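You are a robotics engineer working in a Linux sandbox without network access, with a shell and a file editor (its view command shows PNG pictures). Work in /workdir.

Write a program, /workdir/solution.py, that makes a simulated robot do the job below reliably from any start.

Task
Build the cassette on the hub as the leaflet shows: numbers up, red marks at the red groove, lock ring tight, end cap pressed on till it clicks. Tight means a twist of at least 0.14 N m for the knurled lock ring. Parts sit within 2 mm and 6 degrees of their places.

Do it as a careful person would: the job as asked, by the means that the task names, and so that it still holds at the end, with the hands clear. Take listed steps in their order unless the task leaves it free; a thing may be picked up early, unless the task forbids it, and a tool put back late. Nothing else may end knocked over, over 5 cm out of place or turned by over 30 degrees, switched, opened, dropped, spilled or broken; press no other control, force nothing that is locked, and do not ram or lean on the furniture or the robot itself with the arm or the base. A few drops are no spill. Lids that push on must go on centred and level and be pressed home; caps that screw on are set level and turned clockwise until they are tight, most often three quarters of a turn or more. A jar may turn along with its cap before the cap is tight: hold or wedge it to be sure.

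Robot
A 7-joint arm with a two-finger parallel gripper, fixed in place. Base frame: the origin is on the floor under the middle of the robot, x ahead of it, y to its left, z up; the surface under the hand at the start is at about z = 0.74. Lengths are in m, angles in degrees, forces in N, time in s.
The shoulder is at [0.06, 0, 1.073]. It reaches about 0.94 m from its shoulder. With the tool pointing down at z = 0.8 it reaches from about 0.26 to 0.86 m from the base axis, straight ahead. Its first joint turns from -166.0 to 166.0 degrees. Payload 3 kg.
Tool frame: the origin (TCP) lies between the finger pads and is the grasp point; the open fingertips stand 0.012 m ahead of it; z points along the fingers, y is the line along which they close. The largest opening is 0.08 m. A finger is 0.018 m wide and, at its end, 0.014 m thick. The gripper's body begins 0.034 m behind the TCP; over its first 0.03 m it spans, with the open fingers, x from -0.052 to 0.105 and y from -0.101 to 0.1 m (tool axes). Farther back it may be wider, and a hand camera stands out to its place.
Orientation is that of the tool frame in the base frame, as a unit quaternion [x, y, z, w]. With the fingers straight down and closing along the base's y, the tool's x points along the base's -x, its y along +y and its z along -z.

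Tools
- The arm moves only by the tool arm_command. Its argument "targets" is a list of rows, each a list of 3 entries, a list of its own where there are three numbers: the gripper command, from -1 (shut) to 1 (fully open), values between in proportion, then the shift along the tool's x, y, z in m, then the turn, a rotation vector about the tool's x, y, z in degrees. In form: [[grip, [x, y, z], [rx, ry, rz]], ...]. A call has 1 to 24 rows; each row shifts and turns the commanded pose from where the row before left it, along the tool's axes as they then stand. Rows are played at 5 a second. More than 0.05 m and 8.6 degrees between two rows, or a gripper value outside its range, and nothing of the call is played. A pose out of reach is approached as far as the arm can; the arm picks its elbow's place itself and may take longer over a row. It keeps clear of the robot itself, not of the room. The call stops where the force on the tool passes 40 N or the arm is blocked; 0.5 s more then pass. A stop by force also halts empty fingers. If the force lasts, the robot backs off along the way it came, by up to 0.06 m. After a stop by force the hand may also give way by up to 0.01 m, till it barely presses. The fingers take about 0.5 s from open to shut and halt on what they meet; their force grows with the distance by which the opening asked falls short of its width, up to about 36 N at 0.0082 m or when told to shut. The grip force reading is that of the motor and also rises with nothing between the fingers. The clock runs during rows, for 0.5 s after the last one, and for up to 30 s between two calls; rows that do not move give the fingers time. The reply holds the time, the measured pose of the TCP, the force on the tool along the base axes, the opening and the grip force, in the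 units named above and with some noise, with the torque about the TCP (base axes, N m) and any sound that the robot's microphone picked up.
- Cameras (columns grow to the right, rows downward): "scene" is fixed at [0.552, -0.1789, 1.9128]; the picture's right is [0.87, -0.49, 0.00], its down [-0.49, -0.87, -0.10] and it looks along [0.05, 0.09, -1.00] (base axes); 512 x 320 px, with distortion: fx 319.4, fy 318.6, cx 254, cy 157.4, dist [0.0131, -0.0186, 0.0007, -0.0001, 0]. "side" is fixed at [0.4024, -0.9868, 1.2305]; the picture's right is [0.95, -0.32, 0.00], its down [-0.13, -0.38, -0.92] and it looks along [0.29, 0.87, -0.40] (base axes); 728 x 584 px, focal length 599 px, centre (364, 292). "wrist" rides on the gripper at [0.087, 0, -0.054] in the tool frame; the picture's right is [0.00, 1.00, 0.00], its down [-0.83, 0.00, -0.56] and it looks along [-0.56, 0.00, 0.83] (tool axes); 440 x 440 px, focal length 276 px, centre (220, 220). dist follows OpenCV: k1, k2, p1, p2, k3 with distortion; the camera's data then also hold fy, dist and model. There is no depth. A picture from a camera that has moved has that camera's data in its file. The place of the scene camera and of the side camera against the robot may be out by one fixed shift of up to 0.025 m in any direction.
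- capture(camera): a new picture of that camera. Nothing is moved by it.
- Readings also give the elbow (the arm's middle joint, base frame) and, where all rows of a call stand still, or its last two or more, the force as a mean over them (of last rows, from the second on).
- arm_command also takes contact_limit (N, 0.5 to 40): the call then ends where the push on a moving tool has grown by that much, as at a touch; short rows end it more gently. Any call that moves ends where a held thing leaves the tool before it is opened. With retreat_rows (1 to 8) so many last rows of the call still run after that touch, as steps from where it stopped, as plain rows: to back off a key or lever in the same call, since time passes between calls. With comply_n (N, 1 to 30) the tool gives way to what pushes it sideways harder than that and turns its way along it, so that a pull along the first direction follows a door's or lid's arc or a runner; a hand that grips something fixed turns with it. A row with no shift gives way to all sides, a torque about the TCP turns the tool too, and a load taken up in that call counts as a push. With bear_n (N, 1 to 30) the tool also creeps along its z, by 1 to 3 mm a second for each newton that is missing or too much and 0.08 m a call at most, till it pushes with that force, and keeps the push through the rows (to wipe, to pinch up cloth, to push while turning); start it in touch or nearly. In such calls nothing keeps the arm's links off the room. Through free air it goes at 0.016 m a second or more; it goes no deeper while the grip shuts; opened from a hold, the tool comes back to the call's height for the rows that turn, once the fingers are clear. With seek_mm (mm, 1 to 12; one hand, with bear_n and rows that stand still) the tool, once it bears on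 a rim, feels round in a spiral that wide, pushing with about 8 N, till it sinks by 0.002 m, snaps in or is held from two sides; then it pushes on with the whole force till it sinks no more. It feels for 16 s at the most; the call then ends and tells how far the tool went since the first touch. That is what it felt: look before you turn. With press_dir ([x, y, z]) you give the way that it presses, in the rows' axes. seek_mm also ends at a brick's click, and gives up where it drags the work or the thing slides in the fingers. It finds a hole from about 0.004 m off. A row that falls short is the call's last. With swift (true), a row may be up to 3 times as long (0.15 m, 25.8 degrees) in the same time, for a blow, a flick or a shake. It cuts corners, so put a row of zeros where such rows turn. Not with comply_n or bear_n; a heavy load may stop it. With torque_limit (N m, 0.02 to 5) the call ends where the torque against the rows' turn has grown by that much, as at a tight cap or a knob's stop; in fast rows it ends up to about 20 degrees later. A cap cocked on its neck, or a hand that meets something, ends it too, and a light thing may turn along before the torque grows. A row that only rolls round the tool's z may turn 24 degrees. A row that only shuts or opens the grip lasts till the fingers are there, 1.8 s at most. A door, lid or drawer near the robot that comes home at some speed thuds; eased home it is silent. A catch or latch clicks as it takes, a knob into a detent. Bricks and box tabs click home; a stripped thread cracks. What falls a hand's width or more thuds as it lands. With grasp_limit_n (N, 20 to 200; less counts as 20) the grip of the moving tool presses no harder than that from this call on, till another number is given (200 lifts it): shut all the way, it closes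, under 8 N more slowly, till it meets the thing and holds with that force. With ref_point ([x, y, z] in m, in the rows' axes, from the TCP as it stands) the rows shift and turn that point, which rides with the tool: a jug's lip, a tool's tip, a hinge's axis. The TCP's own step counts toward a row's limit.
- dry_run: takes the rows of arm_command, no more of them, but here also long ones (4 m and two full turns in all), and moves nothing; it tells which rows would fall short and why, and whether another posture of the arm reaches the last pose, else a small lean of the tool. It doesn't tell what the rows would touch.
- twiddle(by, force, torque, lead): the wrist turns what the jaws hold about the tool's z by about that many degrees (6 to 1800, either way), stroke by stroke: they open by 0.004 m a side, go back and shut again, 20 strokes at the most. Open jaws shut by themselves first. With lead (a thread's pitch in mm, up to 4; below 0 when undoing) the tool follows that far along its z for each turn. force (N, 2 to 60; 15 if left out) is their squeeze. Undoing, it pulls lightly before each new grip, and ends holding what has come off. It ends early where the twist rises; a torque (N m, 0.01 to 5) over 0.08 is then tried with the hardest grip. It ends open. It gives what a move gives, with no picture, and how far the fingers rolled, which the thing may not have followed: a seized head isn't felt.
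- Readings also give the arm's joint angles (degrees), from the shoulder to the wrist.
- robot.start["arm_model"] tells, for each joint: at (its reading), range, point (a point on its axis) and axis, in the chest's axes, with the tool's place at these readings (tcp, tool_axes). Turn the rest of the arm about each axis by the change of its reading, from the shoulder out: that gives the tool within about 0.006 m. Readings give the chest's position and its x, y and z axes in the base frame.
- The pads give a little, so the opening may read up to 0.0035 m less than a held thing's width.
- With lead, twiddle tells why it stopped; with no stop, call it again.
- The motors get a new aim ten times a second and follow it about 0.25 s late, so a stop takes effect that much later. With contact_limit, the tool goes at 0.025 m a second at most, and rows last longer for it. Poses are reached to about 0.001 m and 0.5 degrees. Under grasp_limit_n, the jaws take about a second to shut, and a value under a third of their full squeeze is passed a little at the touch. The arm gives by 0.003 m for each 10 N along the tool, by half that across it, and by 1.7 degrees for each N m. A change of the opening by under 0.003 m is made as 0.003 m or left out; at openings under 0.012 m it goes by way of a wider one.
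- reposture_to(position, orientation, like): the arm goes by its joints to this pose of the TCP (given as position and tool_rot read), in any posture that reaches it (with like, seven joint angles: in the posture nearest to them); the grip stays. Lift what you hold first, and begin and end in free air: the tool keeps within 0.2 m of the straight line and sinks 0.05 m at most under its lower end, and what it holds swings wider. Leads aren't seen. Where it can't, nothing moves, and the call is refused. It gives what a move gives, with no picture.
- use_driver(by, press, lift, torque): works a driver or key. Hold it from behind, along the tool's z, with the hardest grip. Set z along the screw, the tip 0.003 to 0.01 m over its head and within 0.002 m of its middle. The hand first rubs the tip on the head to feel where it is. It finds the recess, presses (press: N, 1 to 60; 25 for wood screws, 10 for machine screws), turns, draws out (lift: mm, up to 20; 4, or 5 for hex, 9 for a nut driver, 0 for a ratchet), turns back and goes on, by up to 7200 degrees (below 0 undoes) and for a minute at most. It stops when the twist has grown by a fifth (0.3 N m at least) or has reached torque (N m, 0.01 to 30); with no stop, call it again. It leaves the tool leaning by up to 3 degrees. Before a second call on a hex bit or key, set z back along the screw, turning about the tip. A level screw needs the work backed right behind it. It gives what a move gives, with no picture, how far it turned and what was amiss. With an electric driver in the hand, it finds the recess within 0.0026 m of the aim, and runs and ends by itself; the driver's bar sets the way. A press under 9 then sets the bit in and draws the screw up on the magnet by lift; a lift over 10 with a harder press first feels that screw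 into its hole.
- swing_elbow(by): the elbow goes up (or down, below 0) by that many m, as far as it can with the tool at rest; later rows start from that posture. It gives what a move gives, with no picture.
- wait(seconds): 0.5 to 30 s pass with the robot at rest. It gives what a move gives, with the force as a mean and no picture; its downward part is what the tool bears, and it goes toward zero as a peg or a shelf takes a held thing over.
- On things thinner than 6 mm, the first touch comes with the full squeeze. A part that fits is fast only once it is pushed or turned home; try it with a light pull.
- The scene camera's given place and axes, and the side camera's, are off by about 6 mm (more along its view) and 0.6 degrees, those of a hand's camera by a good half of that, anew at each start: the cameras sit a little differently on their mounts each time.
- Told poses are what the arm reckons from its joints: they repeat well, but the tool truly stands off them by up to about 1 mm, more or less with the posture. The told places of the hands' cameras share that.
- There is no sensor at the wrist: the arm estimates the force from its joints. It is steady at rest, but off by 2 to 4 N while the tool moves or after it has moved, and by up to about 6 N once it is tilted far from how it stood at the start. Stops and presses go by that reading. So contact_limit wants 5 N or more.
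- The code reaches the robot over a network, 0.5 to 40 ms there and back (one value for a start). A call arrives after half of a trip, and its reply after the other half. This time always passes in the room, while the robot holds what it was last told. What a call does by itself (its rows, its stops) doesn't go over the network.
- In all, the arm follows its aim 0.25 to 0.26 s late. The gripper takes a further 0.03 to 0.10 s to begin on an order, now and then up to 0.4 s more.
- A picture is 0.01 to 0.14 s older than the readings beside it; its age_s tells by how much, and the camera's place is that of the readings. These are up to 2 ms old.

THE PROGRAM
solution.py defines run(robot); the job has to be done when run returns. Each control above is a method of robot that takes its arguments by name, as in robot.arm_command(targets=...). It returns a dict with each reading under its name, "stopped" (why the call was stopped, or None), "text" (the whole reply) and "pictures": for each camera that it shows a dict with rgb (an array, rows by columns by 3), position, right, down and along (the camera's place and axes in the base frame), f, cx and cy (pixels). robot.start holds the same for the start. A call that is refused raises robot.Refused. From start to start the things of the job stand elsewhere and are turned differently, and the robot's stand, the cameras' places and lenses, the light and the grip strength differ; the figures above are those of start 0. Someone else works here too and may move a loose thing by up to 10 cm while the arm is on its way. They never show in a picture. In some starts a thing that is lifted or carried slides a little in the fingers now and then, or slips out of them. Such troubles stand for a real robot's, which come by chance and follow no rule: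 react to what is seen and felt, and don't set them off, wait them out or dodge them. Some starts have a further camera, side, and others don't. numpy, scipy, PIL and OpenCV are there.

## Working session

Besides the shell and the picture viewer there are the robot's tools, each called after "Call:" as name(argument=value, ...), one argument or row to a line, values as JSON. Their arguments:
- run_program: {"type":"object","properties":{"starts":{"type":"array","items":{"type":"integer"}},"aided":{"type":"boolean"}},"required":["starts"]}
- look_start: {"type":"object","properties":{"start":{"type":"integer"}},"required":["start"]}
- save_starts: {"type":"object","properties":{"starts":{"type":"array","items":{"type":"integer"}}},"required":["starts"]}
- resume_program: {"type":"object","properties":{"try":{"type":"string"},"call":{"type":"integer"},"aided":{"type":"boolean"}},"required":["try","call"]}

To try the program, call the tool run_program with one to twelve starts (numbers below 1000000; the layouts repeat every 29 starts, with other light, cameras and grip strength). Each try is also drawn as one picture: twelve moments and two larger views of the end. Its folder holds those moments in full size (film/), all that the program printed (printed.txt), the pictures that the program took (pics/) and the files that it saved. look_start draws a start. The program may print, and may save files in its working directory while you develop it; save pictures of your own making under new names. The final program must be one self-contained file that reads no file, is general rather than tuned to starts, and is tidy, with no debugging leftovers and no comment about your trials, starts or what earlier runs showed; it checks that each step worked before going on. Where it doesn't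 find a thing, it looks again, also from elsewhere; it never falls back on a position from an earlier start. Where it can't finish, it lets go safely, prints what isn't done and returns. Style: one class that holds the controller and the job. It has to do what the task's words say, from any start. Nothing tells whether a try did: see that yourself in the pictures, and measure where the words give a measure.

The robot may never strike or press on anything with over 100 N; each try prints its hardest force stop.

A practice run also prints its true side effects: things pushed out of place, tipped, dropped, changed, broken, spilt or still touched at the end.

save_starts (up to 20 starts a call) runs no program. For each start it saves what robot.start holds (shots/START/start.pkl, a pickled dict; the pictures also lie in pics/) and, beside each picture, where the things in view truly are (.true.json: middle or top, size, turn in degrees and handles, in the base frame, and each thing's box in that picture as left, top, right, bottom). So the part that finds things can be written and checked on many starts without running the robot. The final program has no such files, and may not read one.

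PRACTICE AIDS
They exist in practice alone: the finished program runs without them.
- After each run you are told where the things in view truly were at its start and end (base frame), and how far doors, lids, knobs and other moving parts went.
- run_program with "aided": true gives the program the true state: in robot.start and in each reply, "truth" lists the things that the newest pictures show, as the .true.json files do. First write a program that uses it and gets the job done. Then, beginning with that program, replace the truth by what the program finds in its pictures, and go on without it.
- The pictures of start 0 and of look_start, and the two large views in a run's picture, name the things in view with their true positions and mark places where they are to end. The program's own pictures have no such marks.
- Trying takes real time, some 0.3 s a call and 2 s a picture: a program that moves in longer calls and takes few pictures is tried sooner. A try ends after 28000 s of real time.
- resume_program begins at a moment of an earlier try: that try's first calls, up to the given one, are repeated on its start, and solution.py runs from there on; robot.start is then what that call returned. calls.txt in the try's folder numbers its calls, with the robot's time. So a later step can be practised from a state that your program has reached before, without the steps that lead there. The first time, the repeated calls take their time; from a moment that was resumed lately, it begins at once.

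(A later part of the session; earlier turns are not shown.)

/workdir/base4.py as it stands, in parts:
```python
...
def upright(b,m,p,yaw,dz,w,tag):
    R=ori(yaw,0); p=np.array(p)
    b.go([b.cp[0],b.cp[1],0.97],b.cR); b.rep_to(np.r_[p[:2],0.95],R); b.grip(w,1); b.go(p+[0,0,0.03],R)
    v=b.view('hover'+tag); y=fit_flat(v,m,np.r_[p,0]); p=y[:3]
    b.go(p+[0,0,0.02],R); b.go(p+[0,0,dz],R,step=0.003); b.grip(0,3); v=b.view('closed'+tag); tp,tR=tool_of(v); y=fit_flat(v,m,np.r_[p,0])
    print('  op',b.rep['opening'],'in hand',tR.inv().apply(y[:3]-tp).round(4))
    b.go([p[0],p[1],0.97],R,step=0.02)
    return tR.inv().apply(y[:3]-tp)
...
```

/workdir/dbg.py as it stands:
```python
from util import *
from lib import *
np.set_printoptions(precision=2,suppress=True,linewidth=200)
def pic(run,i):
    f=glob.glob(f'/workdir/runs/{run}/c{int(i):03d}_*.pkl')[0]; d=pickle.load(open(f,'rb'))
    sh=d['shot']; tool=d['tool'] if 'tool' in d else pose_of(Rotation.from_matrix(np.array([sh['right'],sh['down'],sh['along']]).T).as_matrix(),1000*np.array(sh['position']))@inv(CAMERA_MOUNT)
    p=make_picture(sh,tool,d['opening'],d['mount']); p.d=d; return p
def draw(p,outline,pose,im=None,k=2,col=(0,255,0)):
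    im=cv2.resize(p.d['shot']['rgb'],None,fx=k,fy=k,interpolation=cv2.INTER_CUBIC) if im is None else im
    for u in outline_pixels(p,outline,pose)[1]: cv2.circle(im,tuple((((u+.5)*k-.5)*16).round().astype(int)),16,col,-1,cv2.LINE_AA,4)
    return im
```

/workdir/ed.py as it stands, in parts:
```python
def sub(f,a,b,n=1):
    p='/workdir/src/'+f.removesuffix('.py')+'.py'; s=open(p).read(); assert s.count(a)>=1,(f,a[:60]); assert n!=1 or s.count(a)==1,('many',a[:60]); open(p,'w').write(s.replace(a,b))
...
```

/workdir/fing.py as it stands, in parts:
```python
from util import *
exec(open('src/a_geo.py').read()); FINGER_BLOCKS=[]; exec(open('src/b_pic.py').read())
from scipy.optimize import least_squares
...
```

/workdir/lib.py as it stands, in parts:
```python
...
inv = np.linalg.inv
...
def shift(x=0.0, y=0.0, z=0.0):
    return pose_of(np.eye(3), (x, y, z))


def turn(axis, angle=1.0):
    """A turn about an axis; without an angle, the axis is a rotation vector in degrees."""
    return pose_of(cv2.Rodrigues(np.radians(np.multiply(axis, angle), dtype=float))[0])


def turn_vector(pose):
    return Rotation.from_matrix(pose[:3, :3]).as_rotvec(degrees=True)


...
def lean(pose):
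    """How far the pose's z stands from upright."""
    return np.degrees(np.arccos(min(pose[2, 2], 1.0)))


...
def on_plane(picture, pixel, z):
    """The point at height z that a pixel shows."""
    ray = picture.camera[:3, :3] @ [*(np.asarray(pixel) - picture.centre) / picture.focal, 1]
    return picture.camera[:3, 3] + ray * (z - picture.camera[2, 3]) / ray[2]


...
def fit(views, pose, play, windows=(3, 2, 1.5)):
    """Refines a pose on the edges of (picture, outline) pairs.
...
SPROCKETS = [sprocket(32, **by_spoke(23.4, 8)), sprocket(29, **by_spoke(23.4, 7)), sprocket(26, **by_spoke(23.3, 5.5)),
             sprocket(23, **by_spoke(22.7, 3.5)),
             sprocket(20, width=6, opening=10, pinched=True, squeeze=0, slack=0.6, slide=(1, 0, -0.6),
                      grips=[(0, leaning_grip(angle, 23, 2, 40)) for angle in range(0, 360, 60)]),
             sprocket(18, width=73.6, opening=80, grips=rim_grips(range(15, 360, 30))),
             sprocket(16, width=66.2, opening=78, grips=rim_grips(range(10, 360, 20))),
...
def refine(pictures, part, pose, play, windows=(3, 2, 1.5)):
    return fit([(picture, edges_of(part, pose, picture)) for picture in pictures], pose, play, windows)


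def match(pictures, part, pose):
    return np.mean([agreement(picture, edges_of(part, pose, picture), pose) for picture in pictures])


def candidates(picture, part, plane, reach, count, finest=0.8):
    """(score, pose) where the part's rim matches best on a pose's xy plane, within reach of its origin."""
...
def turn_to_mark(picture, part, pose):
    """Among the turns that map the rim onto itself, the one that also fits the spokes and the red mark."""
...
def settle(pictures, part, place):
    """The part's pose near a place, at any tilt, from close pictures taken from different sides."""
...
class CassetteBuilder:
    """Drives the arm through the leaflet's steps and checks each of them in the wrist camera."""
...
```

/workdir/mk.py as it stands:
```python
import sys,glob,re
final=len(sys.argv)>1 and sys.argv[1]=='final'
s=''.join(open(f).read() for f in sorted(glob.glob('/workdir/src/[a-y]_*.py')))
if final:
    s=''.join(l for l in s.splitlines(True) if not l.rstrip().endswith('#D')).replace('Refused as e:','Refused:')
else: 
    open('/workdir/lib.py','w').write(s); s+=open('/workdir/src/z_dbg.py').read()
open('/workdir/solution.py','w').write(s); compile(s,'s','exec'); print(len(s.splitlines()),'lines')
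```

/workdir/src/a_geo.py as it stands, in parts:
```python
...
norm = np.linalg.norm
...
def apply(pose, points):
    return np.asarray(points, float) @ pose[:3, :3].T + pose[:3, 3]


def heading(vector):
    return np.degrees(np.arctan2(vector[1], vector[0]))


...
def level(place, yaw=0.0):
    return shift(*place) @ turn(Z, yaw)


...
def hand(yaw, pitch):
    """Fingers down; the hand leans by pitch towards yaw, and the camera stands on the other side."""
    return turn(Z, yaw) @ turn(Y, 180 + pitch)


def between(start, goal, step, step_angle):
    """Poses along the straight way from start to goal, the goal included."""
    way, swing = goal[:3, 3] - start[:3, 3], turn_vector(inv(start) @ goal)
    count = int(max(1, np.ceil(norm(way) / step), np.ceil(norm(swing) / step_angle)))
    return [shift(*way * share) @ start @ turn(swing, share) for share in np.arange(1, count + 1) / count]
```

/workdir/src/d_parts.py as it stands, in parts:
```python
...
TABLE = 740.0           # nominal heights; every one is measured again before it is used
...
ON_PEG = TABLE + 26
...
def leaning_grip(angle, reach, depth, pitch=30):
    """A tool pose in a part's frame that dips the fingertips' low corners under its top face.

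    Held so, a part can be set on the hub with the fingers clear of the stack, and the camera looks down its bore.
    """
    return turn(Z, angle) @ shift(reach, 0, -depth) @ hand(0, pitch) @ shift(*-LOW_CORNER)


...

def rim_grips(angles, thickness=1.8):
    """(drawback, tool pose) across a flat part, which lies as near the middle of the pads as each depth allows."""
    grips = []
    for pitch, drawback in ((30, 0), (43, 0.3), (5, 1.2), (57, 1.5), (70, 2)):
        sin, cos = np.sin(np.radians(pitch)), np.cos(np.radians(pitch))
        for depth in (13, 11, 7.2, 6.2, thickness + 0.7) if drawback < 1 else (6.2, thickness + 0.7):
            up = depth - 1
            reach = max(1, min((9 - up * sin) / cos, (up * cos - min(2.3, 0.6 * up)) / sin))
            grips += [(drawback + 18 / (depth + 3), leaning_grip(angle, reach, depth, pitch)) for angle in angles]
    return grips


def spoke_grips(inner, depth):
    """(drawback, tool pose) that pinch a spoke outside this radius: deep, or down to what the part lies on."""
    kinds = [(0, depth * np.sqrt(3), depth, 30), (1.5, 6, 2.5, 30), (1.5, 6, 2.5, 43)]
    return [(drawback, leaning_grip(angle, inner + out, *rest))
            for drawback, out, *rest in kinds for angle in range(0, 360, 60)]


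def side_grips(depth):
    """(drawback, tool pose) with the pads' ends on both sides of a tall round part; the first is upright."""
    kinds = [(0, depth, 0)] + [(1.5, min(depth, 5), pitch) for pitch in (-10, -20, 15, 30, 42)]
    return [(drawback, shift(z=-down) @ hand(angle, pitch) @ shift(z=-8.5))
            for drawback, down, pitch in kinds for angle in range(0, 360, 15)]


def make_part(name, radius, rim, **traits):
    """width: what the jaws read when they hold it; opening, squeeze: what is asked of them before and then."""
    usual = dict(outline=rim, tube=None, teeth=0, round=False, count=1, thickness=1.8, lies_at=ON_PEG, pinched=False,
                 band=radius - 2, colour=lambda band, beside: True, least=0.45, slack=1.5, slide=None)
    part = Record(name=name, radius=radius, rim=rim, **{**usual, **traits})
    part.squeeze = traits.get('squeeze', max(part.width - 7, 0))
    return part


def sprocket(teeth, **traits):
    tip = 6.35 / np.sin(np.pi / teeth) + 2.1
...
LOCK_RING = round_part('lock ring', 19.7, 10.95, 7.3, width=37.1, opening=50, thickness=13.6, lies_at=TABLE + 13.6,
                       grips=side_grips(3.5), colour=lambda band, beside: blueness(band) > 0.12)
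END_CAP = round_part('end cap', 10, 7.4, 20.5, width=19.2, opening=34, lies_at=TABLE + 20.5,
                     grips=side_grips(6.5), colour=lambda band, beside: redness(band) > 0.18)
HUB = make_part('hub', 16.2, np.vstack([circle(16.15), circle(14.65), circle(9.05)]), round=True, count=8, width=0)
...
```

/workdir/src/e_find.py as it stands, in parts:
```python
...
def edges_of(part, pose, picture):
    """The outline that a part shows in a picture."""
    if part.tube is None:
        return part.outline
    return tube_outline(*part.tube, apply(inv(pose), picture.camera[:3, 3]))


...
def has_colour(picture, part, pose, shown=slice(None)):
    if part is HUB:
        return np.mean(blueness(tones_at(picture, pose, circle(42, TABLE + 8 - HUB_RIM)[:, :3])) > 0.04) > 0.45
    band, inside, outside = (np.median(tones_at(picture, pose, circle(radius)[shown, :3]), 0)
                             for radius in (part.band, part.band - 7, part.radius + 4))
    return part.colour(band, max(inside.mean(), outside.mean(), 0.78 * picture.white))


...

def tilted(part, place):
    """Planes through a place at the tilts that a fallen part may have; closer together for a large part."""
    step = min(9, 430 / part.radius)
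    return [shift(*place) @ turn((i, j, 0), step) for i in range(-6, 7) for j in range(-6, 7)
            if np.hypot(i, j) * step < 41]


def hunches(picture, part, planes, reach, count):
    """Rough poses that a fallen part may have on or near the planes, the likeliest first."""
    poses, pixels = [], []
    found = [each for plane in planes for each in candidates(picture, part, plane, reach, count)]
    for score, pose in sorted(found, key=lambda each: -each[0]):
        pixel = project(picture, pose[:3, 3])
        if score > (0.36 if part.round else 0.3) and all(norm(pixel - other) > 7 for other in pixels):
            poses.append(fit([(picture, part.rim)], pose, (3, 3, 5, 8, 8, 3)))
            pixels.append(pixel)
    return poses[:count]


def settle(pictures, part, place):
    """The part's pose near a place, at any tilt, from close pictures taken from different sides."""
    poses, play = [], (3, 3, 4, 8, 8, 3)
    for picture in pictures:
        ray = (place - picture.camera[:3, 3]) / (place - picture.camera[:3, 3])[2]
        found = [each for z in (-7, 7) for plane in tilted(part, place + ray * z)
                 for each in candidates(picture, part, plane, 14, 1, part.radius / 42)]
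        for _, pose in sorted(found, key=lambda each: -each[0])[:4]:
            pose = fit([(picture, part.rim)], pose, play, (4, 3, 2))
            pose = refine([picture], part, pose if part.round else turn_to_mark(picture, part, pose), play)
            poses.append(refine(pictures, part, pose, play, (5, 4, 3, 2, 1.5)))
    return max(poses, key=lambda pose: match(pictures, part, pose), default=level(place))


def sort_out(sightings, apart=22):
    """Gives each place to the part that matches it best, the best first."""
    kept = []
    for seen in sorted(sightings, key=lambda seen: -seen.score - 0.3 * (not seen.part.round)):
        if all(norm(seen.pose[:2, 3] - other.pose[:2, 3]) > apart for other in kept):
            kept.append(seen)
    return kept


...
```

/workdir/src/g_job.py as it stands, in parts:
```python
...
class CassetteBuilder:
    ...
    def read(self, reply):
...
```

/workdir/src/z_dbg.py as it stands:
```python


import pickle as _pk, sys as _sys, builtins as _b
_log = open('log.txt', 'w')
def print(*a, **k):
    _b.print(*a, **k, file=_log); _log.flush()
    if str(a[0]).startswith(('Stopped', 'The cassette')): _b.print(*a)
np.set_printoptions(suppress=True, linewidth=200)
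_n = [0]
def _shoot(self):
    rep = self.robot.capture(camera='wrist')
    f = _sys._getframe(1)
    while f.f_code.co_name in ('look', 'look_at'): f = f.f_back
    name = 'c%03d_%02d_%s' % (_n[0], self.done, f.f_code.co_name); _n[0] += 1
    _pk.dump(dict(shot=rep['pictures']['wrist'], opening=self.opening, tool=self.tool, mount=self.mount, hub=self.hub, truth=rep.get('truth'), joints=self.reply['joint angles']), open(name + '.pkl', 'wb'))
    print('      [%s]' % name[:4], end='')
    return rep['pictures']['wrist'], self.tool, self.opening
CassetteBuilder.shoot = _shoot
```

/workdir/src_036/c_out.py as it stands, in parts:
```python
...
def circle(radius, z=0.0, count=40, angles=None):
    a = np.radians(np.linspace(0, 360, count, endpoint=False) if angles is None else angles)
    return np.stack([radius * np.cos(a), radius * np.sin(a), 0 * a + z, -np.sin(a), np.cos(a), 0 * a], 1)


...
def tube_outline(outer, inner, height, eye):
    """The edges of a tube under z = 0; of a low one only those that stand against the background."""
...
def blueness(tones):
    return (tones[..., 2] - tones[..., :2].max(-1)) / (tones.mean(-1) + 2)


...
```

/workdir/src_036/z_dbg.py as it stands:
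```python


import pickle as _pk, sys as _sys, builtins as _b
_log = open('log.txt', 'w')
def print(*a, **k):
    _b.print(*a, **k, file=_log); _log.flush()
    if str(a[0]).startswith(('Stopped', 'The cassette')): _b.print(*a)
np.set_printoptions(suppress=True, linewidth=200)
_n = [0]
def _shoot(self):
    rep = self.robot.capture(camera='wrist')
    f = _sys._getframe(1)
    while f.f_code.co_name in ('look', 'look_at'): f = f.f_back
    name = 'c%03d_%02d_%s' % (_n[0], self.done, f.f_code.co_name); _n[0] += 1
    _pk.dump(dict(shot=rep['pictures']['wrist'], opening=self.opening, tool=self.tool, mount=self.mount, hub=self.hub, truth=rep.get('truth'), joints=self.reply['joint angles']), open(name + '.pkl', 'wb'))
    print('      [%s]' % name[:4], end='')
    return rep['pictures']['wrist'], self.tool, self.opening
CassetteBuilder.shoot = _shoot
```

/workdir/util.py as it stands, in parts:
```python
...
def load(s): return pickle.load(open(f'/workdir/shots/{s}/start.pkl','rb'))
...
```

View /workdir/tmp/v.png

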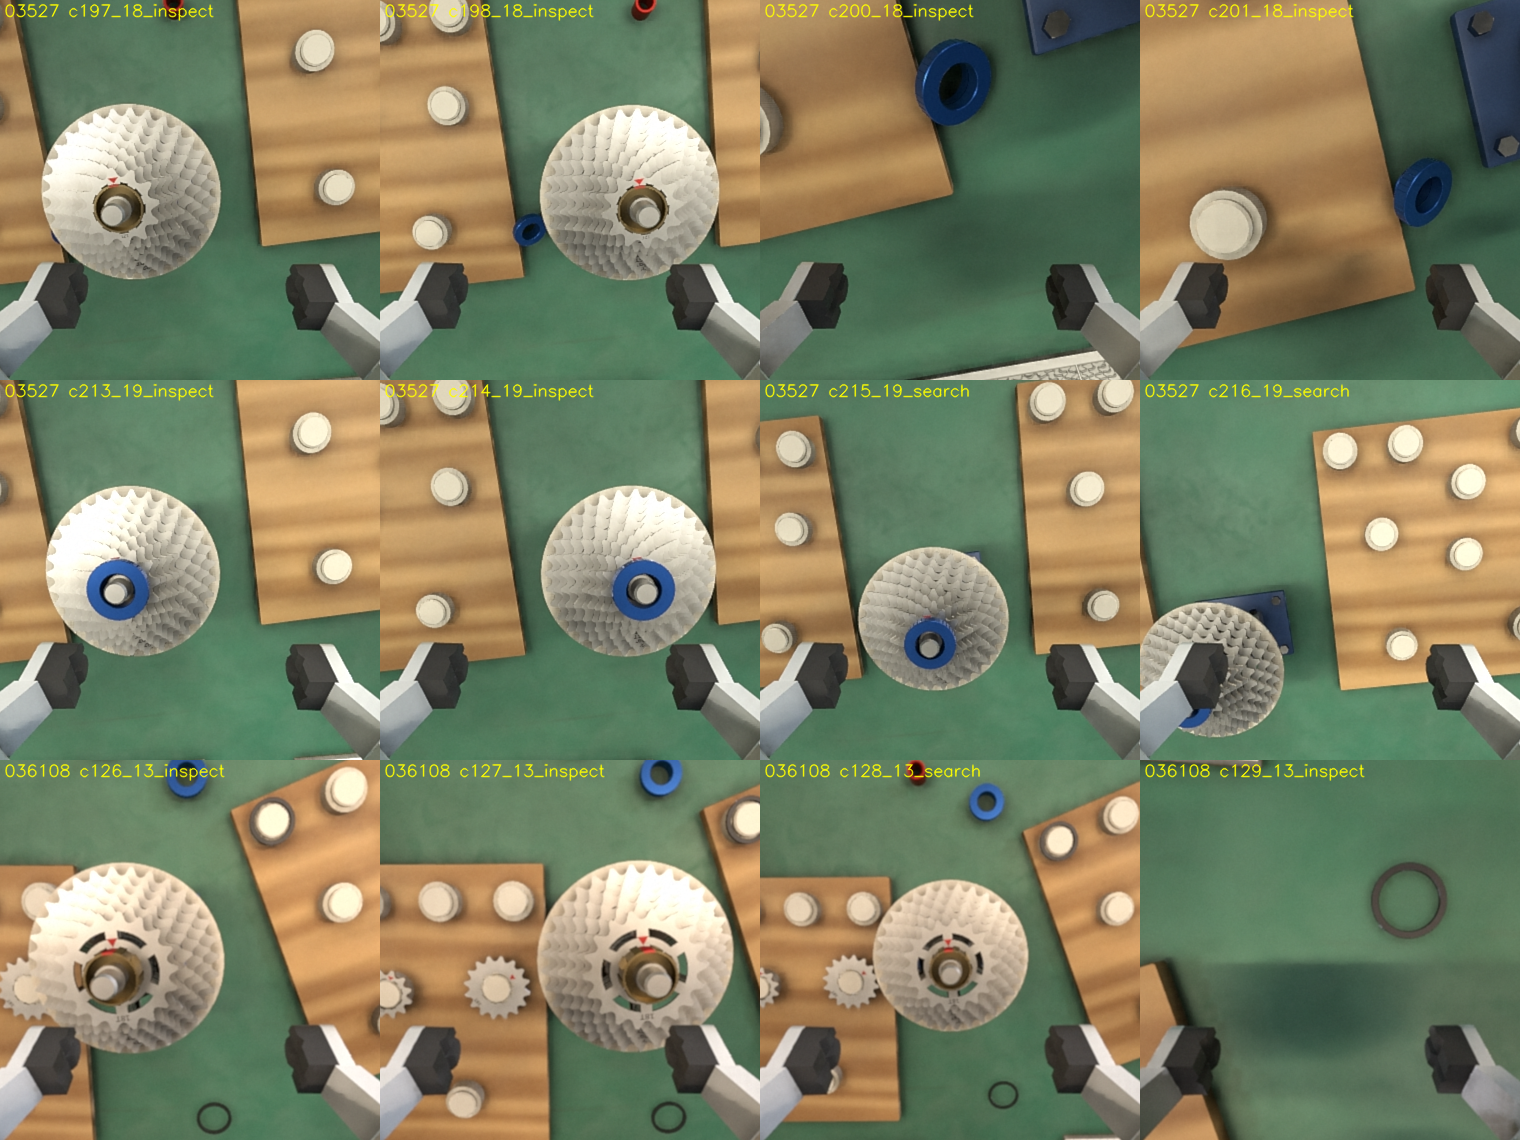

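```bash
cd /workdir; cp -r src src_043; cat > t4.py <<'EOF'
from dbg import *
import time
for run,ids,part,hubz in (('035_start28',(50,51),SPROCKETS[1],0),('036_start104',(105,106),SPROCKETS[4],0)):
    ps=[pic(run,i) for i in ids]; hub=ps[0].d['hub']
    for z in (3,-12):
        t=time.time(); p=settle(ps,part,hub[:3,3]+Z*z); print(run,z,(p-hub)[:3,3],lean(p),match(ps,part,p),time.time()-t)
    for pc in ps:
        res=[]
        for z in (-10,-3,4,11):
            for i in range(-8,9):
                for j in range(-8,9):
                    if np.hypot(i,j)*8<66:
                        pl=shift(*hub[:3,3]+Z*z)@turn((i,j,0),8)
                        res+=[(s,q,z) for s,q in candidates(pc,part,pl,14,1,part.radius/42)]
        res.sort(key=lambda r:-r[0])
        for s,q,z in res[:8]:
            play=(3,3,4,8,8,3)
            r=fit([(pc,part.rim)],q,play,(4,3,2)); r=refine([pc],part,turn_to_mark(pc,part,r),play); r=refine(ps,part,r,play,(5,4,3,2,1.5))
            print('   %.2f'%s,z,(q-hub)[:3,3],round(lean(q)),'->',(r-hub)[:3,3],round(lean(r)),'%.2f'%match(ps,part,r))
        print()
EOF
time python3 t4.py
```

```text
035_start28 3 [-4.85 -0.15 -2.14] 31.31457411738048 0.688162930180489 9.042585611343384
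035_start28 -12 [-4.85 -0.15 -2.14] 31.320859675926066 0.6885159829070029 8.98052167892456
   0.40 -3 [-3.27 -0.96 -5.05] 32 -> [-4.85 -0.15 -2.14] 31 0.69
   0.31 4 [-5.73  0.48  0.42] 32 -> [-4.85 -0.15 -2.14] 31 0.69
   0.28 4 [-9.62  3.38 -4.07] 40 -> [-10.6    4.08   0.34] 39 0.19
   0.27 4 [-8.22  5.7  -3.92] 41 -> [-8.15  4.59 -4.06] 38 0.15
   0.25 4 [-0.81 -2.36  3.28] 25 -> [-0.35 -3.45  1.15] 26 0.15
   0.25 -3 [ 0.59 -5.27 -3.52] 25 -> [ 0.06 -3.72  0.43] 25 0.17
   0.25 11 [-8.79 -0.68  6.96] 25 -> [-9.4   0.07  6.78] 24 0.14
   0.25 -10 [ -2.05  -3.86 -11.28] 32 -> [-4.84 -0.15 -2.14] 31 0.69

   0.35 -3 [-3.27  0.48 -5.05] 32 -> [-4.85 -0.15 -2.14] 31 0.69
   0.33 4 [-5.73 -0.96  0.42] 32 -> [-4.85 -0.15 -2.14] 31 0.69
   0.29 4 [-0.78  3.32  3.15] 25 -> [0.3  1.98 0.51] 22 0.14
   0.27 -3 [-3.29  0.63 -4.98] 33 -> [-4.85 -0.15 -2.13] 31 0.69
   0.26 11 [-10.13   0.16   6.43] 25 -> [-11.13   0.77   9.58] 31 0.15
   0.24 -10 [ -0.89   1.95 -10.25] 33 -> [-4.85 -0.15 -2.14] 31 0.69
   0.24 -3 [-3.53  0.48 -4.57] 24 -> [-4.85 -0.15 -2.13] 31 0.69
   0.23 11 [-10.63   0.     4.31] 33 -> [-6.74 -0.62 -0.1 ] 34 0.39

036_start104 3 [ -5.74  -5.31 -12.25] 19.63826386242938 0.20029804564429687 6.314000606536865
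036_start104 -12 [ -5.76  -5.34 -12.27] 19.72806098906182 0.1993795392971648 6.408311367034912
   0.32 11 [10.36  1.86  2.55] 41 -> [9.02 3.51 7.33] 42 0.63
   0.23 -10 [ -9.08  -1.8  -14.04] 24 -> [ -8.12  -0.74 -14.1 ] 19 0.15
   0.22 -10 [ -6.5   -5.68 -12.7 ] 18 -> [-7.99 -4.42 -6.85] 23 0.08
   0.21 11 [-8.98 -1.16  6.53] 29 -> [-8.18 -1.67  3.41] 26 0.06
   0.21 -10 [ -7.6    0.23 -12.18] 16 -> [ -7.92   0.25 -11.44] 16 0.18
   0.20 -10 [ -9.07  -0.06 -14.06] 25 -> [ -7.2   -0.41 -14.08] 16 0.14
   0.20 -3 [-8.97 -3.51 -7.55] 25 -> [-9.52 -2.54 -6.81] 26 0.16
   0.20 -3 [-4.76  4.21 -1.73] 11 -> [-5.33  4.11 -0.86] 16 0.04

   0.42 11 [9.73 4.84 3.59] 41 -> [9.02 3.5  7.34] 42 0.63
   0.24 -3 [-6.77 -7.15 -8.29] 29 -> [ -6.48  -7.79 -12.17] 31 0.13
   0.23 -3 [ -6.38  -8.41 -10.04] 34 -> [ -6.57  -7.82 -11.86] 28 0.15
   0.23 -3 [  8.55   3.72 -10.86] 41 -> [ 8.04  4.45 -9.8 ] 41 0.13
   0.22 -10 [  4.12  -6.54 -12.48] 18 -> [  5.21  -7.11 -13.97] 19 0.09
   0.22 11 [4.85 4.3  6.93] 40 -> [4.85 3.66 5.61] 39 0.18
   0.21 -3 [-7.34 -5.47 -8.48] 33 -> [ -5.7   -5.34 -12.42] 20 0.20
   0.21 -10 [ -5.36  -3.84 -12.39] 24 -> [ -5.93  -5.2  -11.67] 19 0.20

real	1m48.356s
user	1m48.287s
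sys	0m0.080s
```

```bash
cd /workdir; cat > t5.py <<'EOF'
from dbg import *
class R: start=load(0)
b=CassetteBuilder(R); print(b.arm.range.T)
for run in ('038_start104','038_start102','036_start105'):
    fs=sorted(glob.glob(f'runs/{run}/c*.pkl')); prev=None
    for f in fs:
        n=f.split('/')[-1]
        if 'take' in n or (prev is not None and ('sight' in n or 'over_axle' in n)):
            d=pickle.load(open(f,'rb'))
            if 'take' in n: prev=d; continue
            print(n[:7],np.round(prev['joints']).astype(int),np.round(d['joints']).astype(int),'dyaw',round(turn_vector(d['tool']@inv(prev['tool']))[2])); prev=None
EOF
python3 t5.py | sed 's/  */ /g'
```

```text
[[-164. -99. -164. 6. -164. -33. -209.]
 [ 164. 99. 164. 174. 164. 179. 119.]]
c030_00 [ 30 55 -1 76 -40 43 -85] [-4 32 -1 92 -1 84 -4] dyaw -143
c037_01 [ 25 56 1 70 -17 80 -27] [ -4 26 0 103 -2 78 -4] dyaw -60
c044_02 [-12 52 -2 82 -38 51 -69] [ -1 7 2 138 -54 33 -73] dyaw 39
c051_03 [-22 25 -8 132 86 25 52] [ -4 27 0 101 -2 81 -4] dyaw 160
c058_04 [ 20 55 -1 74 -34 60 -63] [ 6 22 -1 111 -26 68 -41] dyaw -44
c065_05 [-43 28 5 126 69 25 58] [ -5 27 0 101 -2 82 -3] dyaw 159
c072_06 [-23 66 -2 56 -34 58 -82] [ 3 22 2 111 -26 69 -41] dyaw -16
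c079_07 [-22 22 2 136 95 18 48] [ -5 27 0 101 -2 81 -3] dyaw 160
c086_08 [16 49 1 81 -6 79 -9] [ 7 21 -2 112 -26 68 -41] dyaw 31
c093_09 [-48 39 -1 104 36 54 45] [ -5 27 0 101 -2 81 -3] dyaw 120
c100_10 [-26 52 -3 82 -45 60 -56] [-5 36 1 86 -3 96 -2] dyaw -57
c109_11 [ 30 25 -2 130 -54 37 -45] [ -4 27 -1 101 -2 81 -4] dyaw -120
c122_12 [ 36 63 0 58 -16 86 -28] [ 2 23 -1 109 -21 72 -33] dyaw -24
c129_13 [ 16 20 -2 139 -84 24 -45] [ -3 27 -1 101 -2 81 -4] dyaw -140
c136_14 [-24 45 -1 91 13 73 17] [ -3 28 0 101 -6 81 -11] dyaw 58
c143_15 [ 37 45 1 89 -12 74 -16] [ -4 27 0 101 -2 82 -3] dyaw -60
c150_16 [ 29 44 1 92 -15 72 -20] [ 2 22 -1 110 -22 72 -37] dyaw -9
c018_00 [ 20 55 -3 80 -37 24 -113] [-20 50 -1 62 18 92 34] dyaw 138
c028_01 [ 16 61 -1 62 -27 73 -52] [-11 49 -1 64 -5 94 -12] dyaw -79
c035_02 [-21 55 -3 77 -39 44 -81] [ -8 21 -2 119 -49 30 -89] dyaw 35
c042_03 [ 24 31 -6 121 -64 25 -62] [-11 50 0 63 -6 96 -12] dyaw -139
c049_04 [ 12 72 -2 47 -33 55 -94] [ -3 38 -1 86 -27 73 -53] dyaw -61
c056_05 [-27 29 -4 122 -48 39 -49] [-10 50 -2 62 -5 96 -12] dyaw -59
c063_06 [ -40 65 2 65 -6 20 -176] [ -7 20 -3 118 -47 30 -91] dyaw -19
c070_07 [-50 33 6 118 58 29 62] [-12 51 0 61 -6 97 -12] dyaw 161
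c077_08 [ 10 45 -2 93 -42 45 -68] [ -8 20 -2 118 -49 29 -90] dyaw 14
c084_09 [ 9 32 -8 121 -74 16 -67] [-11 50 0 62 -6 96 -12] dyaw -139
c091_10 [-52 55 4 80 59 33 80] [ -9 20 -1 118 -65 30 -76] dyaw -59
c100_11 [-53 39 3 106 50 35 67] [-12 51 2 61 -7 97 -11] dyaw 161
c107_12 [ 23 62 0 60 -17 84 -28] [ -9 48 0 66 -12 93 -23] dyaw -41
c114_13 [-57 59 -1 66 29 72 49] [-12 51 0 61 -6 98 -11] dyaw 121
c121_14 [-25 45 -2 92 -29 61 -44] [ -6 28 -1 104 -39 51 -72] dyaw 55
c137_14 [-13 29 2 100 -15 54 -86] [ -7 24 -3 113 -47 34 -84] dyaw 28
c149_14 [-15 25 -2 107 34 45 87] [-18 26 0 108 43 44 80] dyaw -1
c024_00 [24 56 2 69 16 80 30] [-4 33 0 91 -2 86 -3] dyaw 10
c031_01 [ 27 35 1 106 -7 68 -8] [ -4 26 0 102 -2 80 -3] dyaw -40
c038_02 [-32 63 0 57 27 76 52] [-16 23 2 107 21 72 36] dyaw 34
c045_03 [-34 27 0 122 26 55 26] [ -5 27 0 101 -2 82 -4] dyaw 79
c052_04 [ 25 50 1 80 -22 74 -34] [-4 31 0 93 -2 86 -3] dyaw -71
c059_05 [-43 42 -1 94 9 73 11] [ -5 26 0 101 -2 82 -3] dyaw 59
c066_06 [-25 64 -3 61 -34 52 -86] [ 4 21 0 112 -27 68 -40] dyaw -21
c073_07 [-41 33 0 111 21 62 25] [ -5 27 0 101 -2 82 -3] dyaw 80
c080_08 [ 22 31 0 114 -18 62 -20] [ 5 21 0 112 -26 68 -41] dyaw 5
c087_09 [-49 50 -2 80 16 77 22] [ -5 27 0 101 -2 82 -3] dyaw 79
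c094_10 [-28 52 -4 82 -47 56 -60] [-4 36 0 86 -3 96 -3] dyaw -61
c101_11 [ 15 18 1 137 10 54 8] [ -4 26 -1 102 -2 82 -4] dyaw -1
c108_12 [ 42 33 1 112 -12 64 -14] [ -2 26 -1 102 -8 80 -14] dyaw -50
c115_13 [ 16 15 0 144 -42 43 -28] [ -4 27 0 101 -2 82 -4] dyaw -81
c122_14 [-27 43 -1 92 9 74 12] [ -4 26 0 102 -6 81 -10] dyaw 54
c129_15 [ 41 21 1 132 -11 56 -9] [ -4 26 -1 102 -2 81 -4] dyaw -61
c136_16 [ 30 25 1 126 -9 59 -8] [ -3 26 0 102 -6 82 -12] dyaw -35
c143_17 [-30 54 -2 73 -9 82 -18] [ -3 26 0 101 -6 83 -11] dyaw 19
c153_18 [-16 16 -3 152 5 13 -69] [ -8 8 2 128 -1 44 -44] dyaw -6
c161_19 [-11 6 -1 169 2 5 -74] [ -6 8 1 127 0 45 -45] dyaw -20
```

```bash
cd /workdir; cat ed.py; cat > e1.py <<'EOF'
from ed import *
D,E,G,C,A='src/d_parts.py','src/e_find.py','src/g_job.py','src/c_out.py','src/a_geo.py'
s=open(D).read()
a=s.index('def rim_grips'); b=s.index('def make_part')
s=s[:a]+'''def rim_grips(angles, thickness=1.8):
    """(drawback, tool pose) across a flat part, which lies as near the middle of the pads as each depth allows.

    The shallow ones are for a part that lies flat on something; upright fingers take it best.
    """
    kinds = [(drawback, pitch, depth) for drawback, pitch in ((0, 30), (0.3, 43)) for depth in (13, 11, 7.2, 6.2)]
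    kinds += [(1.2, 2, 6.2), (1.5, 57, 6.2)]
    kinds += [(drawback, pitch, thickness + 0.7) for drawback, pitch in ((0, 2), (0.9, 30), (1.3, 43), (1.8, 57))]
    grips = []
    for drawback, pitch, depth in kinds:
        sin, cos, up = np.sin(np.radians(pitch)), np.cos(np.radians(pitch)), depth - 1
        reach = max(1, min((9 - up * sin) / cos, (up * cos - min(2.3, 0.6 * up)) / sin))
        grips += [(drawback + 18 / (depth + 3), leaning_grip(angle, reach, depth, pitch)) for angle in angles]
    return grips


def spoke_grips(inner, depth):
    """(drawback, tool pose) that pinch a spoke outside this radius: deep, or down to what the part lies on."""
    out = depth * np.sqrt(3)
    kinds = [(0, out, depth, 30), (1.2, out, 2.5, heading((out, 2))), (1.8, 6, 2.5, 30), (2, 6, 2.5, 43)]
    return [(drawback, leaning_grip(angle, inner + out, *rest))
            for drawback, out, *rest in kinds for angle in range(0, 360, 60)]


def side_grips(depth, middle, pad):
    """(drawback, tool pose) with the pads on both sides of a tall round part; the first is upright.

    Those for a part that has toppled bring this point of the pads to the part's middle.
    """
    kinds = [(0, depth, 0, 8.5 * Z)] + [(1.5, min(depth, 5), pitch, 8.5 * Z) for pitch in (-10, -20, 15, 30, 42)]
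    kinds += [(3, middle, pitch, np.array(pad)) for pitch in (-150, -135, -110, -90, -60, -45, 70, 90)]
    return [(drawback, shift(z=-down) @ hand(angle, pitch) @ shift(*-point))
            for drawback, down, pitch, point in kinds for angle in range(0, 360, 15)]


'''+s[b:]
open(D,'w').write(s)
sub(D,'''    """width: what the jaws read when they hold it; opening, squeeze: what is asked of them before and then."""
    usual = dict(outline=rim, tube=None, teeth=0, round=False, count=1, thickness=1.8, lies_at=ON_PEG, pinched=False,
                 band=radius - 2, colour=lambda band, beside: True, least=0.45, slack=1.5, slide=None)
    part = Record(name=name, radius=radius, rim=rim, **{**usual, **traits})
    part.squeeze = traits.get('squeeze', max(part.width - 7, 0))
''','''    """A part; the traits that need a word:

    width: what the jaws read when they hold it; opening, squeeze: what is asked of them before and then.
    least: how well a picture has to match it; rights_from: the lean from which it settles upright by itself.
    """
    usual = dict(outline=rim, tube=None, teeth=0, round=False, count=1, thickness=1.8, lies_at=ON_PEG, pinched=False,
                 band=radius - 2, colour=lambda band, beside: True, least=0.45, slack=1.5, slide=None, rights_from=55)
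    part = Record(name=name, radius=radius, rim=rim, **{**usual, **traits})
    part.squeeze = traits.get('squeeze', max(part.width - (15 if part.teeth else 7), 0))
    part.tall = part.thickness > 5
''')
sub(D,'grips=side_grips(3.5), colour=lambda band, beside: blueness(band) > 0.12)','grips=side_grips(3.5, 3.7, (-6.5, 0, 10)),\n                       colour=lambda band, beside: blueness(band) > 0.12)')
sub(D,'''lies_at=TABLE + 20.5,
                     grips=side_grips(6.5), colour''','''lies_at=TABLE + 20.5, rights_from=23,
                     grips=side_grips(6.5, 10.2, (0, 0, 8)), colour''')
sub(A,'''def between(''','''def pitch_for(up):
    """The hand's pitch at which a direction in the tool's axes points up."""
    return heading((-up[2], up[0]))


def between(''')
sub(E,'''    return tube_outline(*part.tube, apply(inv(pose), picture.camera[:3, 3]))
''','''    eye = apply(inv(pose), picture.camera[:3, 3])
    edges = tube_outline(*part.tube, eye)
    if part is LOCK_RING and eye[2] < -part.thickness:
        thread = [circle(radius, -part.thickness) for radius in (14.6, part.tube[1])]
        return np.vstack([edges[norm(edges[:, :2], axis=1) > 15], *thread])
    return edges
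''')
s=open(E).read()
a=s.index('def tilted'); b=s.index('def hunches')
s=s[:a]+'''def tilted(part, place, steepest):
    """Planes through a place at the tilts that a fallen part may have; closer together for a large part."""
    step = min(9, 430 / part.radius)
    return [shift(*place) @ turn((i, j, 0), step) for i in range(-11, 12) for j in range(-11, 12)
            if np.hypot(i, j) * step < steepest]


'''+s[b:]
a=s.index('def settle'); b=s.index('def sort_out')
s=s[:a]+'''def patches(picture, part, z):
    """The middle pixels of patches with the colour of the lock ring or end cap and about its size at this height."""
    coloured = part.colour(picture.tones, None) & (picture.free > 0)
    stats = cv2.connectedComponentsWithStats(coloured.astype(np.uint8))[2][1:]
    size = stats[:, 4] / (2 * part.radius * picture.focal / (picture.camera[2, 3] - z)) ** 2
    return [stats[i, :2] + (stats[i, 2:4] - 1) / 2 for i in np.argsort(abs(np.log(size / 0.7))) if 0.15 < size[i] < 3]


def tumbled(pictures, part, place):
    """Poses of the lock ring or end cap, pointing every way from where the pictures place its colour."""
    across, eyes = [], [picture.camera[:3, 3] for picture in pictures]
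    for picture, eye in zip(pictures, eyes):
        rays = [on_plane(picture, pixel, place[2]) - eye for pixel in patches(picture, part, place[2])]
        if not rays:
            return []
        ray = min(rays, key=lambda ray: norm(eye + ray - place))
        across.append(np.eye(3) - np.outer(ray, ray) / (ray @ ray))
    middle = np.linalg.solve(sum(across) + 1e-6 * np.eye(3), sum(each @ eye for each, eye in zip(across, eyes)))
    return [level(middle, yaw) @ turn(Y, tilt) @ shift(z=part.thickness / 2)
            for tilt in range(0, 181 if part is LOCK_RING else 91, 18)
            for yaw in np.arange(0, 360, 20 / (np.sin(np.radians(tilt)) + 0.01))]


def settle(pictures, part, place, spread=0):
    """The part's pose at any tilt, near a place or up to spread over or under it, from close pictures."""
    play, windows = (3, 3, 4, 8, 8, 3), (5, 4, 3, 2, 1.5)
    poses = [level(place)] + [refine(pictures, part, refine(pictures, part, pose, play, (7, 6, 5)), play, windows)
                              for pose in (tumbled(pictures, part, place) if part.tall else [])]
    for lifts, steepest in (((-7, 7), 41), (np.arange(-spread - 8, spread + 9, 8), 66)):
        for picture in pictures:
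            ray = (place - picture.camera[:3, 3]) / (place - picture.camera[:3, 3])[2] if not spread else Z
            found = [each for z in lifts for plane in tilted(part, place + ray * z, steepest)
                     for each in candidates(picture, part, plane, 14, 1, part.radius / 42)]
            for _, pose in sorted(found, key=lambda each: -each[0])[:4]:
                pose = fit([(picture, part.rim)], pose, play, (4, 3, 2))
                pose = refine([picture], part, pose if part.round else turn_to_mark(picture, part, pose), play)
                poses.append(refine(pictures, part, pose, play, windows))
        best = max(poses, key=lambda pose: match(pictures, part, pose) * any(has_colour(each, part, pose) for each in pictures))
        if match(pictures, part, best) > part.least + 0.08:
            break
    return best


'''+s[b:]
open(E,'w').write(s)
EOF
python3 e1.py; python3 mk.py
cat > t6.py <<'EOF'
from dbg import *
import time,re,sys
cases=[('043_start103',(18,19),LOCK_RING,(345,-70,750)),('043_start103',(18,19),END_CAP,(433,-54,755)),('035_start27',(200,201),LOCK_RING,(696,-206,752)),('035_start27',(208,209),END_CAP,(478,-44,761)),('043_start103',(10,11),LOCK_RING,(511,-86,761)),('035_start27',(213,214),END_CAP,(650,-101,910)),('035_start27',(213,214),LOCK_RING,(650,-101,900))]
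for run,ids,part,place in cases:
    ps=[pic(run,i) for i in ids]; place=np.array(place,float); t=time.time()
    T=tumbled(ps,part,place); play=(3,3,4,8,8,3)
    R=[refine(ps,part,refine(ps,part,p,play,(7,6,5)),play,(5,4,3,2,1.5)) for p in T]; sc=np.array([match(ps,part,p) for p in R])
    print(run,ids,part.name,[len(patches(p,part,place[2])) for p in ps],len(T),T[0][:3,3] if T else '', '%.1f s'%(time.time()-t))
    last=[]
    for i in np.argsort(-sc):
        if all(abs(lean(R[i])-l)>8 for l in last) and len(last)<3:
            last.append(lean(R[i])); print('    ',R[i][:3,3],round(lean(R[i])),'%.2f'%sc[i],(sc>sc[i]-0.03).sum())
    p=settle(ps,part,place); print('   settle',p[:3,3],round(lean(p)),'%.2f'%match(ps,part,p))
EOF
python3 t6.py
```

```text
def sub(f,a,b,n=1):
    p='/workdir/src/'+f.removesuffix('.py')+'.py'; s=open(p).read(); assert s.count(a)>=1,(f,a[:60]); assert n!=1 or s.count(a)==1,('many',a[:60]); open(p,'w').write(s.replace(a,b))
def between(f,a,b,new):
    p='/workdir/src/'+f.removesuffix('.py')+'.py'; s=open(p).read(); i=s.index(a); j=s.index(b,i+1) if b else len(s); open(p,'w').write(s[:i]+new+s[j:])
1437 linesTraceback (most recent call last):
  File "/workdir/e1.py", line 42, in <module>
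    sub(D,'''    """width: what the jaws read when they hold it; opening, squeeze: what is asked of them before and then."""
    ~~~^^^^^^^^^^^^^^^^^^^^^^^^^^^^^^^^^^^^^^^^^^^^^^^^^^^^^^^^^^^^^^^^^^^^^^^^^^^^^^^^^^^^^^^^^^^^^^^^^^^^^^^^^^^^^^^^^^^^^
        usual = dict(outline=rim, tube=None, teeth=0, round=False, count=1, thickness=1.8, lies_at=ON_PEG, pinched=False,
        ^^^^^^^^^^^^^^^^^^^^^^^^^^^^^^^^^^^^^^^^^^^^^^^^^^^^^^^^^^^^^^^^^^^^^^^^^^^^^^^^^^^^^^^^^^^^^^^^^^^^^^^^^^^^^^^^^
    ...<12 lines>...
        part.tall = part.thickness > 5
        ^^^^^^^^^^^^^^^^^^^^^^^^^^^^^^
    ''')
    ^^^^
  File "/workdir/ed.py", line 2, in sub
    p='/workdir/src/'+f.removesuffix('.py')+'.py'; s=open(p).read(); assert s.count(a)>=1,(f,a[:60]); assert n!=1 or s.count(a)==1,('many',a[:60]); open(p,'w').write(s.replace(a,b))
                                                     ~~~~^^^
FileNotFoundError: [Errno 2] No such file or directory: '/workdir/src/src/d_parts.py'
Traceback (most recent call last):
  File "/workdir/t6.py", line 1, in <module>
    from dbg import *
  File "/workdir/dbg.py", line 2, in <module>
    from lib import *
  File "/workdir/lib.py", line 417, in <module>
    grips=side_grips(3.5), colour=lambda band, beside: blueness(band) > 0.12)
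          ~~~~~~~~~~^^^^^
TypeError: side_grips() missing 2 required positional arguments: 'middle' and 'pad'
```

```bash
cd /workdir; sed -i "s#p='/workdir/src/'+f.removesuffix('.py')#p='/workdir/src/'+f.removeprefix('src/').removesuffix('.py')#" ed.py; cp src_043/* src/; python3 e1.py && python3 mk.py && python3 t6.py
```

```text
1482 lines
043_start103 (18, 19) lock ring [1, 1] 121 [371.39 -70.09 753.07] 2.1 s
     [372.19 -70.12 739.81] 179 0.79 7
     [371.94 -70.16 747.38] 1 0.73 13
     [372.13 -71.03 749.24] 10 0.70 16
   settle [372.19 -70.12 739.81] 179 0.79
043_start103 (18, 19) end cap [1, 1] 70 [439.37 -57.63 754.09] 1.2 s
     [433.72 -54.28 760.39] 1 0.81 7
     [431.01 -65.48 755.68] 92 0.44 13
     [429.32 -61.79 750.94] 83 0.38 26
   settle [433.66 -54.26 760.46] 1 0.81
035_start27 (200, 201) lock ring [2, 2] 121 [ 694.74 -203.24  762.21] 1.3 s
     [ 696.64 -201.06  758.36] 36 0.80 5
     [ 695.48 -202.52  757.19] 18 0.54 11
     [ 693.45 -204.89  749.74] 157 0.48 16
   settle [ 696.64 -201.06  758.36] 36 0.80
035_start27 (208, 209) end cap [1, 1] 70 [478.01 -43.12 765.26] 0.9 s
     [477.58 -43.18 760.45] 1 0.91 9
     [477.54 -43.21 760.39] 10 0.80 11
     [477.99 -45.34 757.85] 22 0.64 16
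   settle [477.57 -43.19 760.48] 1 0.91
043_start103 (10, 11) lock ring [2, 2] 121 [511.38 -85.39 757.8 ] 2.0 s
     [511.82 -85.75 754.22] 1 0.86 15
     [510.83 -85.82 753.07] 22 0.66 17
     [509.21 -86.95 753.74] 49 0.53 23
   settle [511.82 -85.75 754.22] 1 0.86
035_start27 (213, 214) end cap [0, 0] 0  0.0 s
   settle [ 650. -101.  910.] 0 0.56
035_start27 (213, 214) lock ring [1, 1] 121 [ 649.71 -100.71  904.07] 1.2 s
     [ 650.3  -100.93  897.95] 0 0.85 10
     [ 649.92 -100.88  898.12] 10 0.84 11
     [ 649.3  -100.12  897.65] 20 0.82 11
   settle [ 650.3  -100.93  897.95] 0 0.85
```

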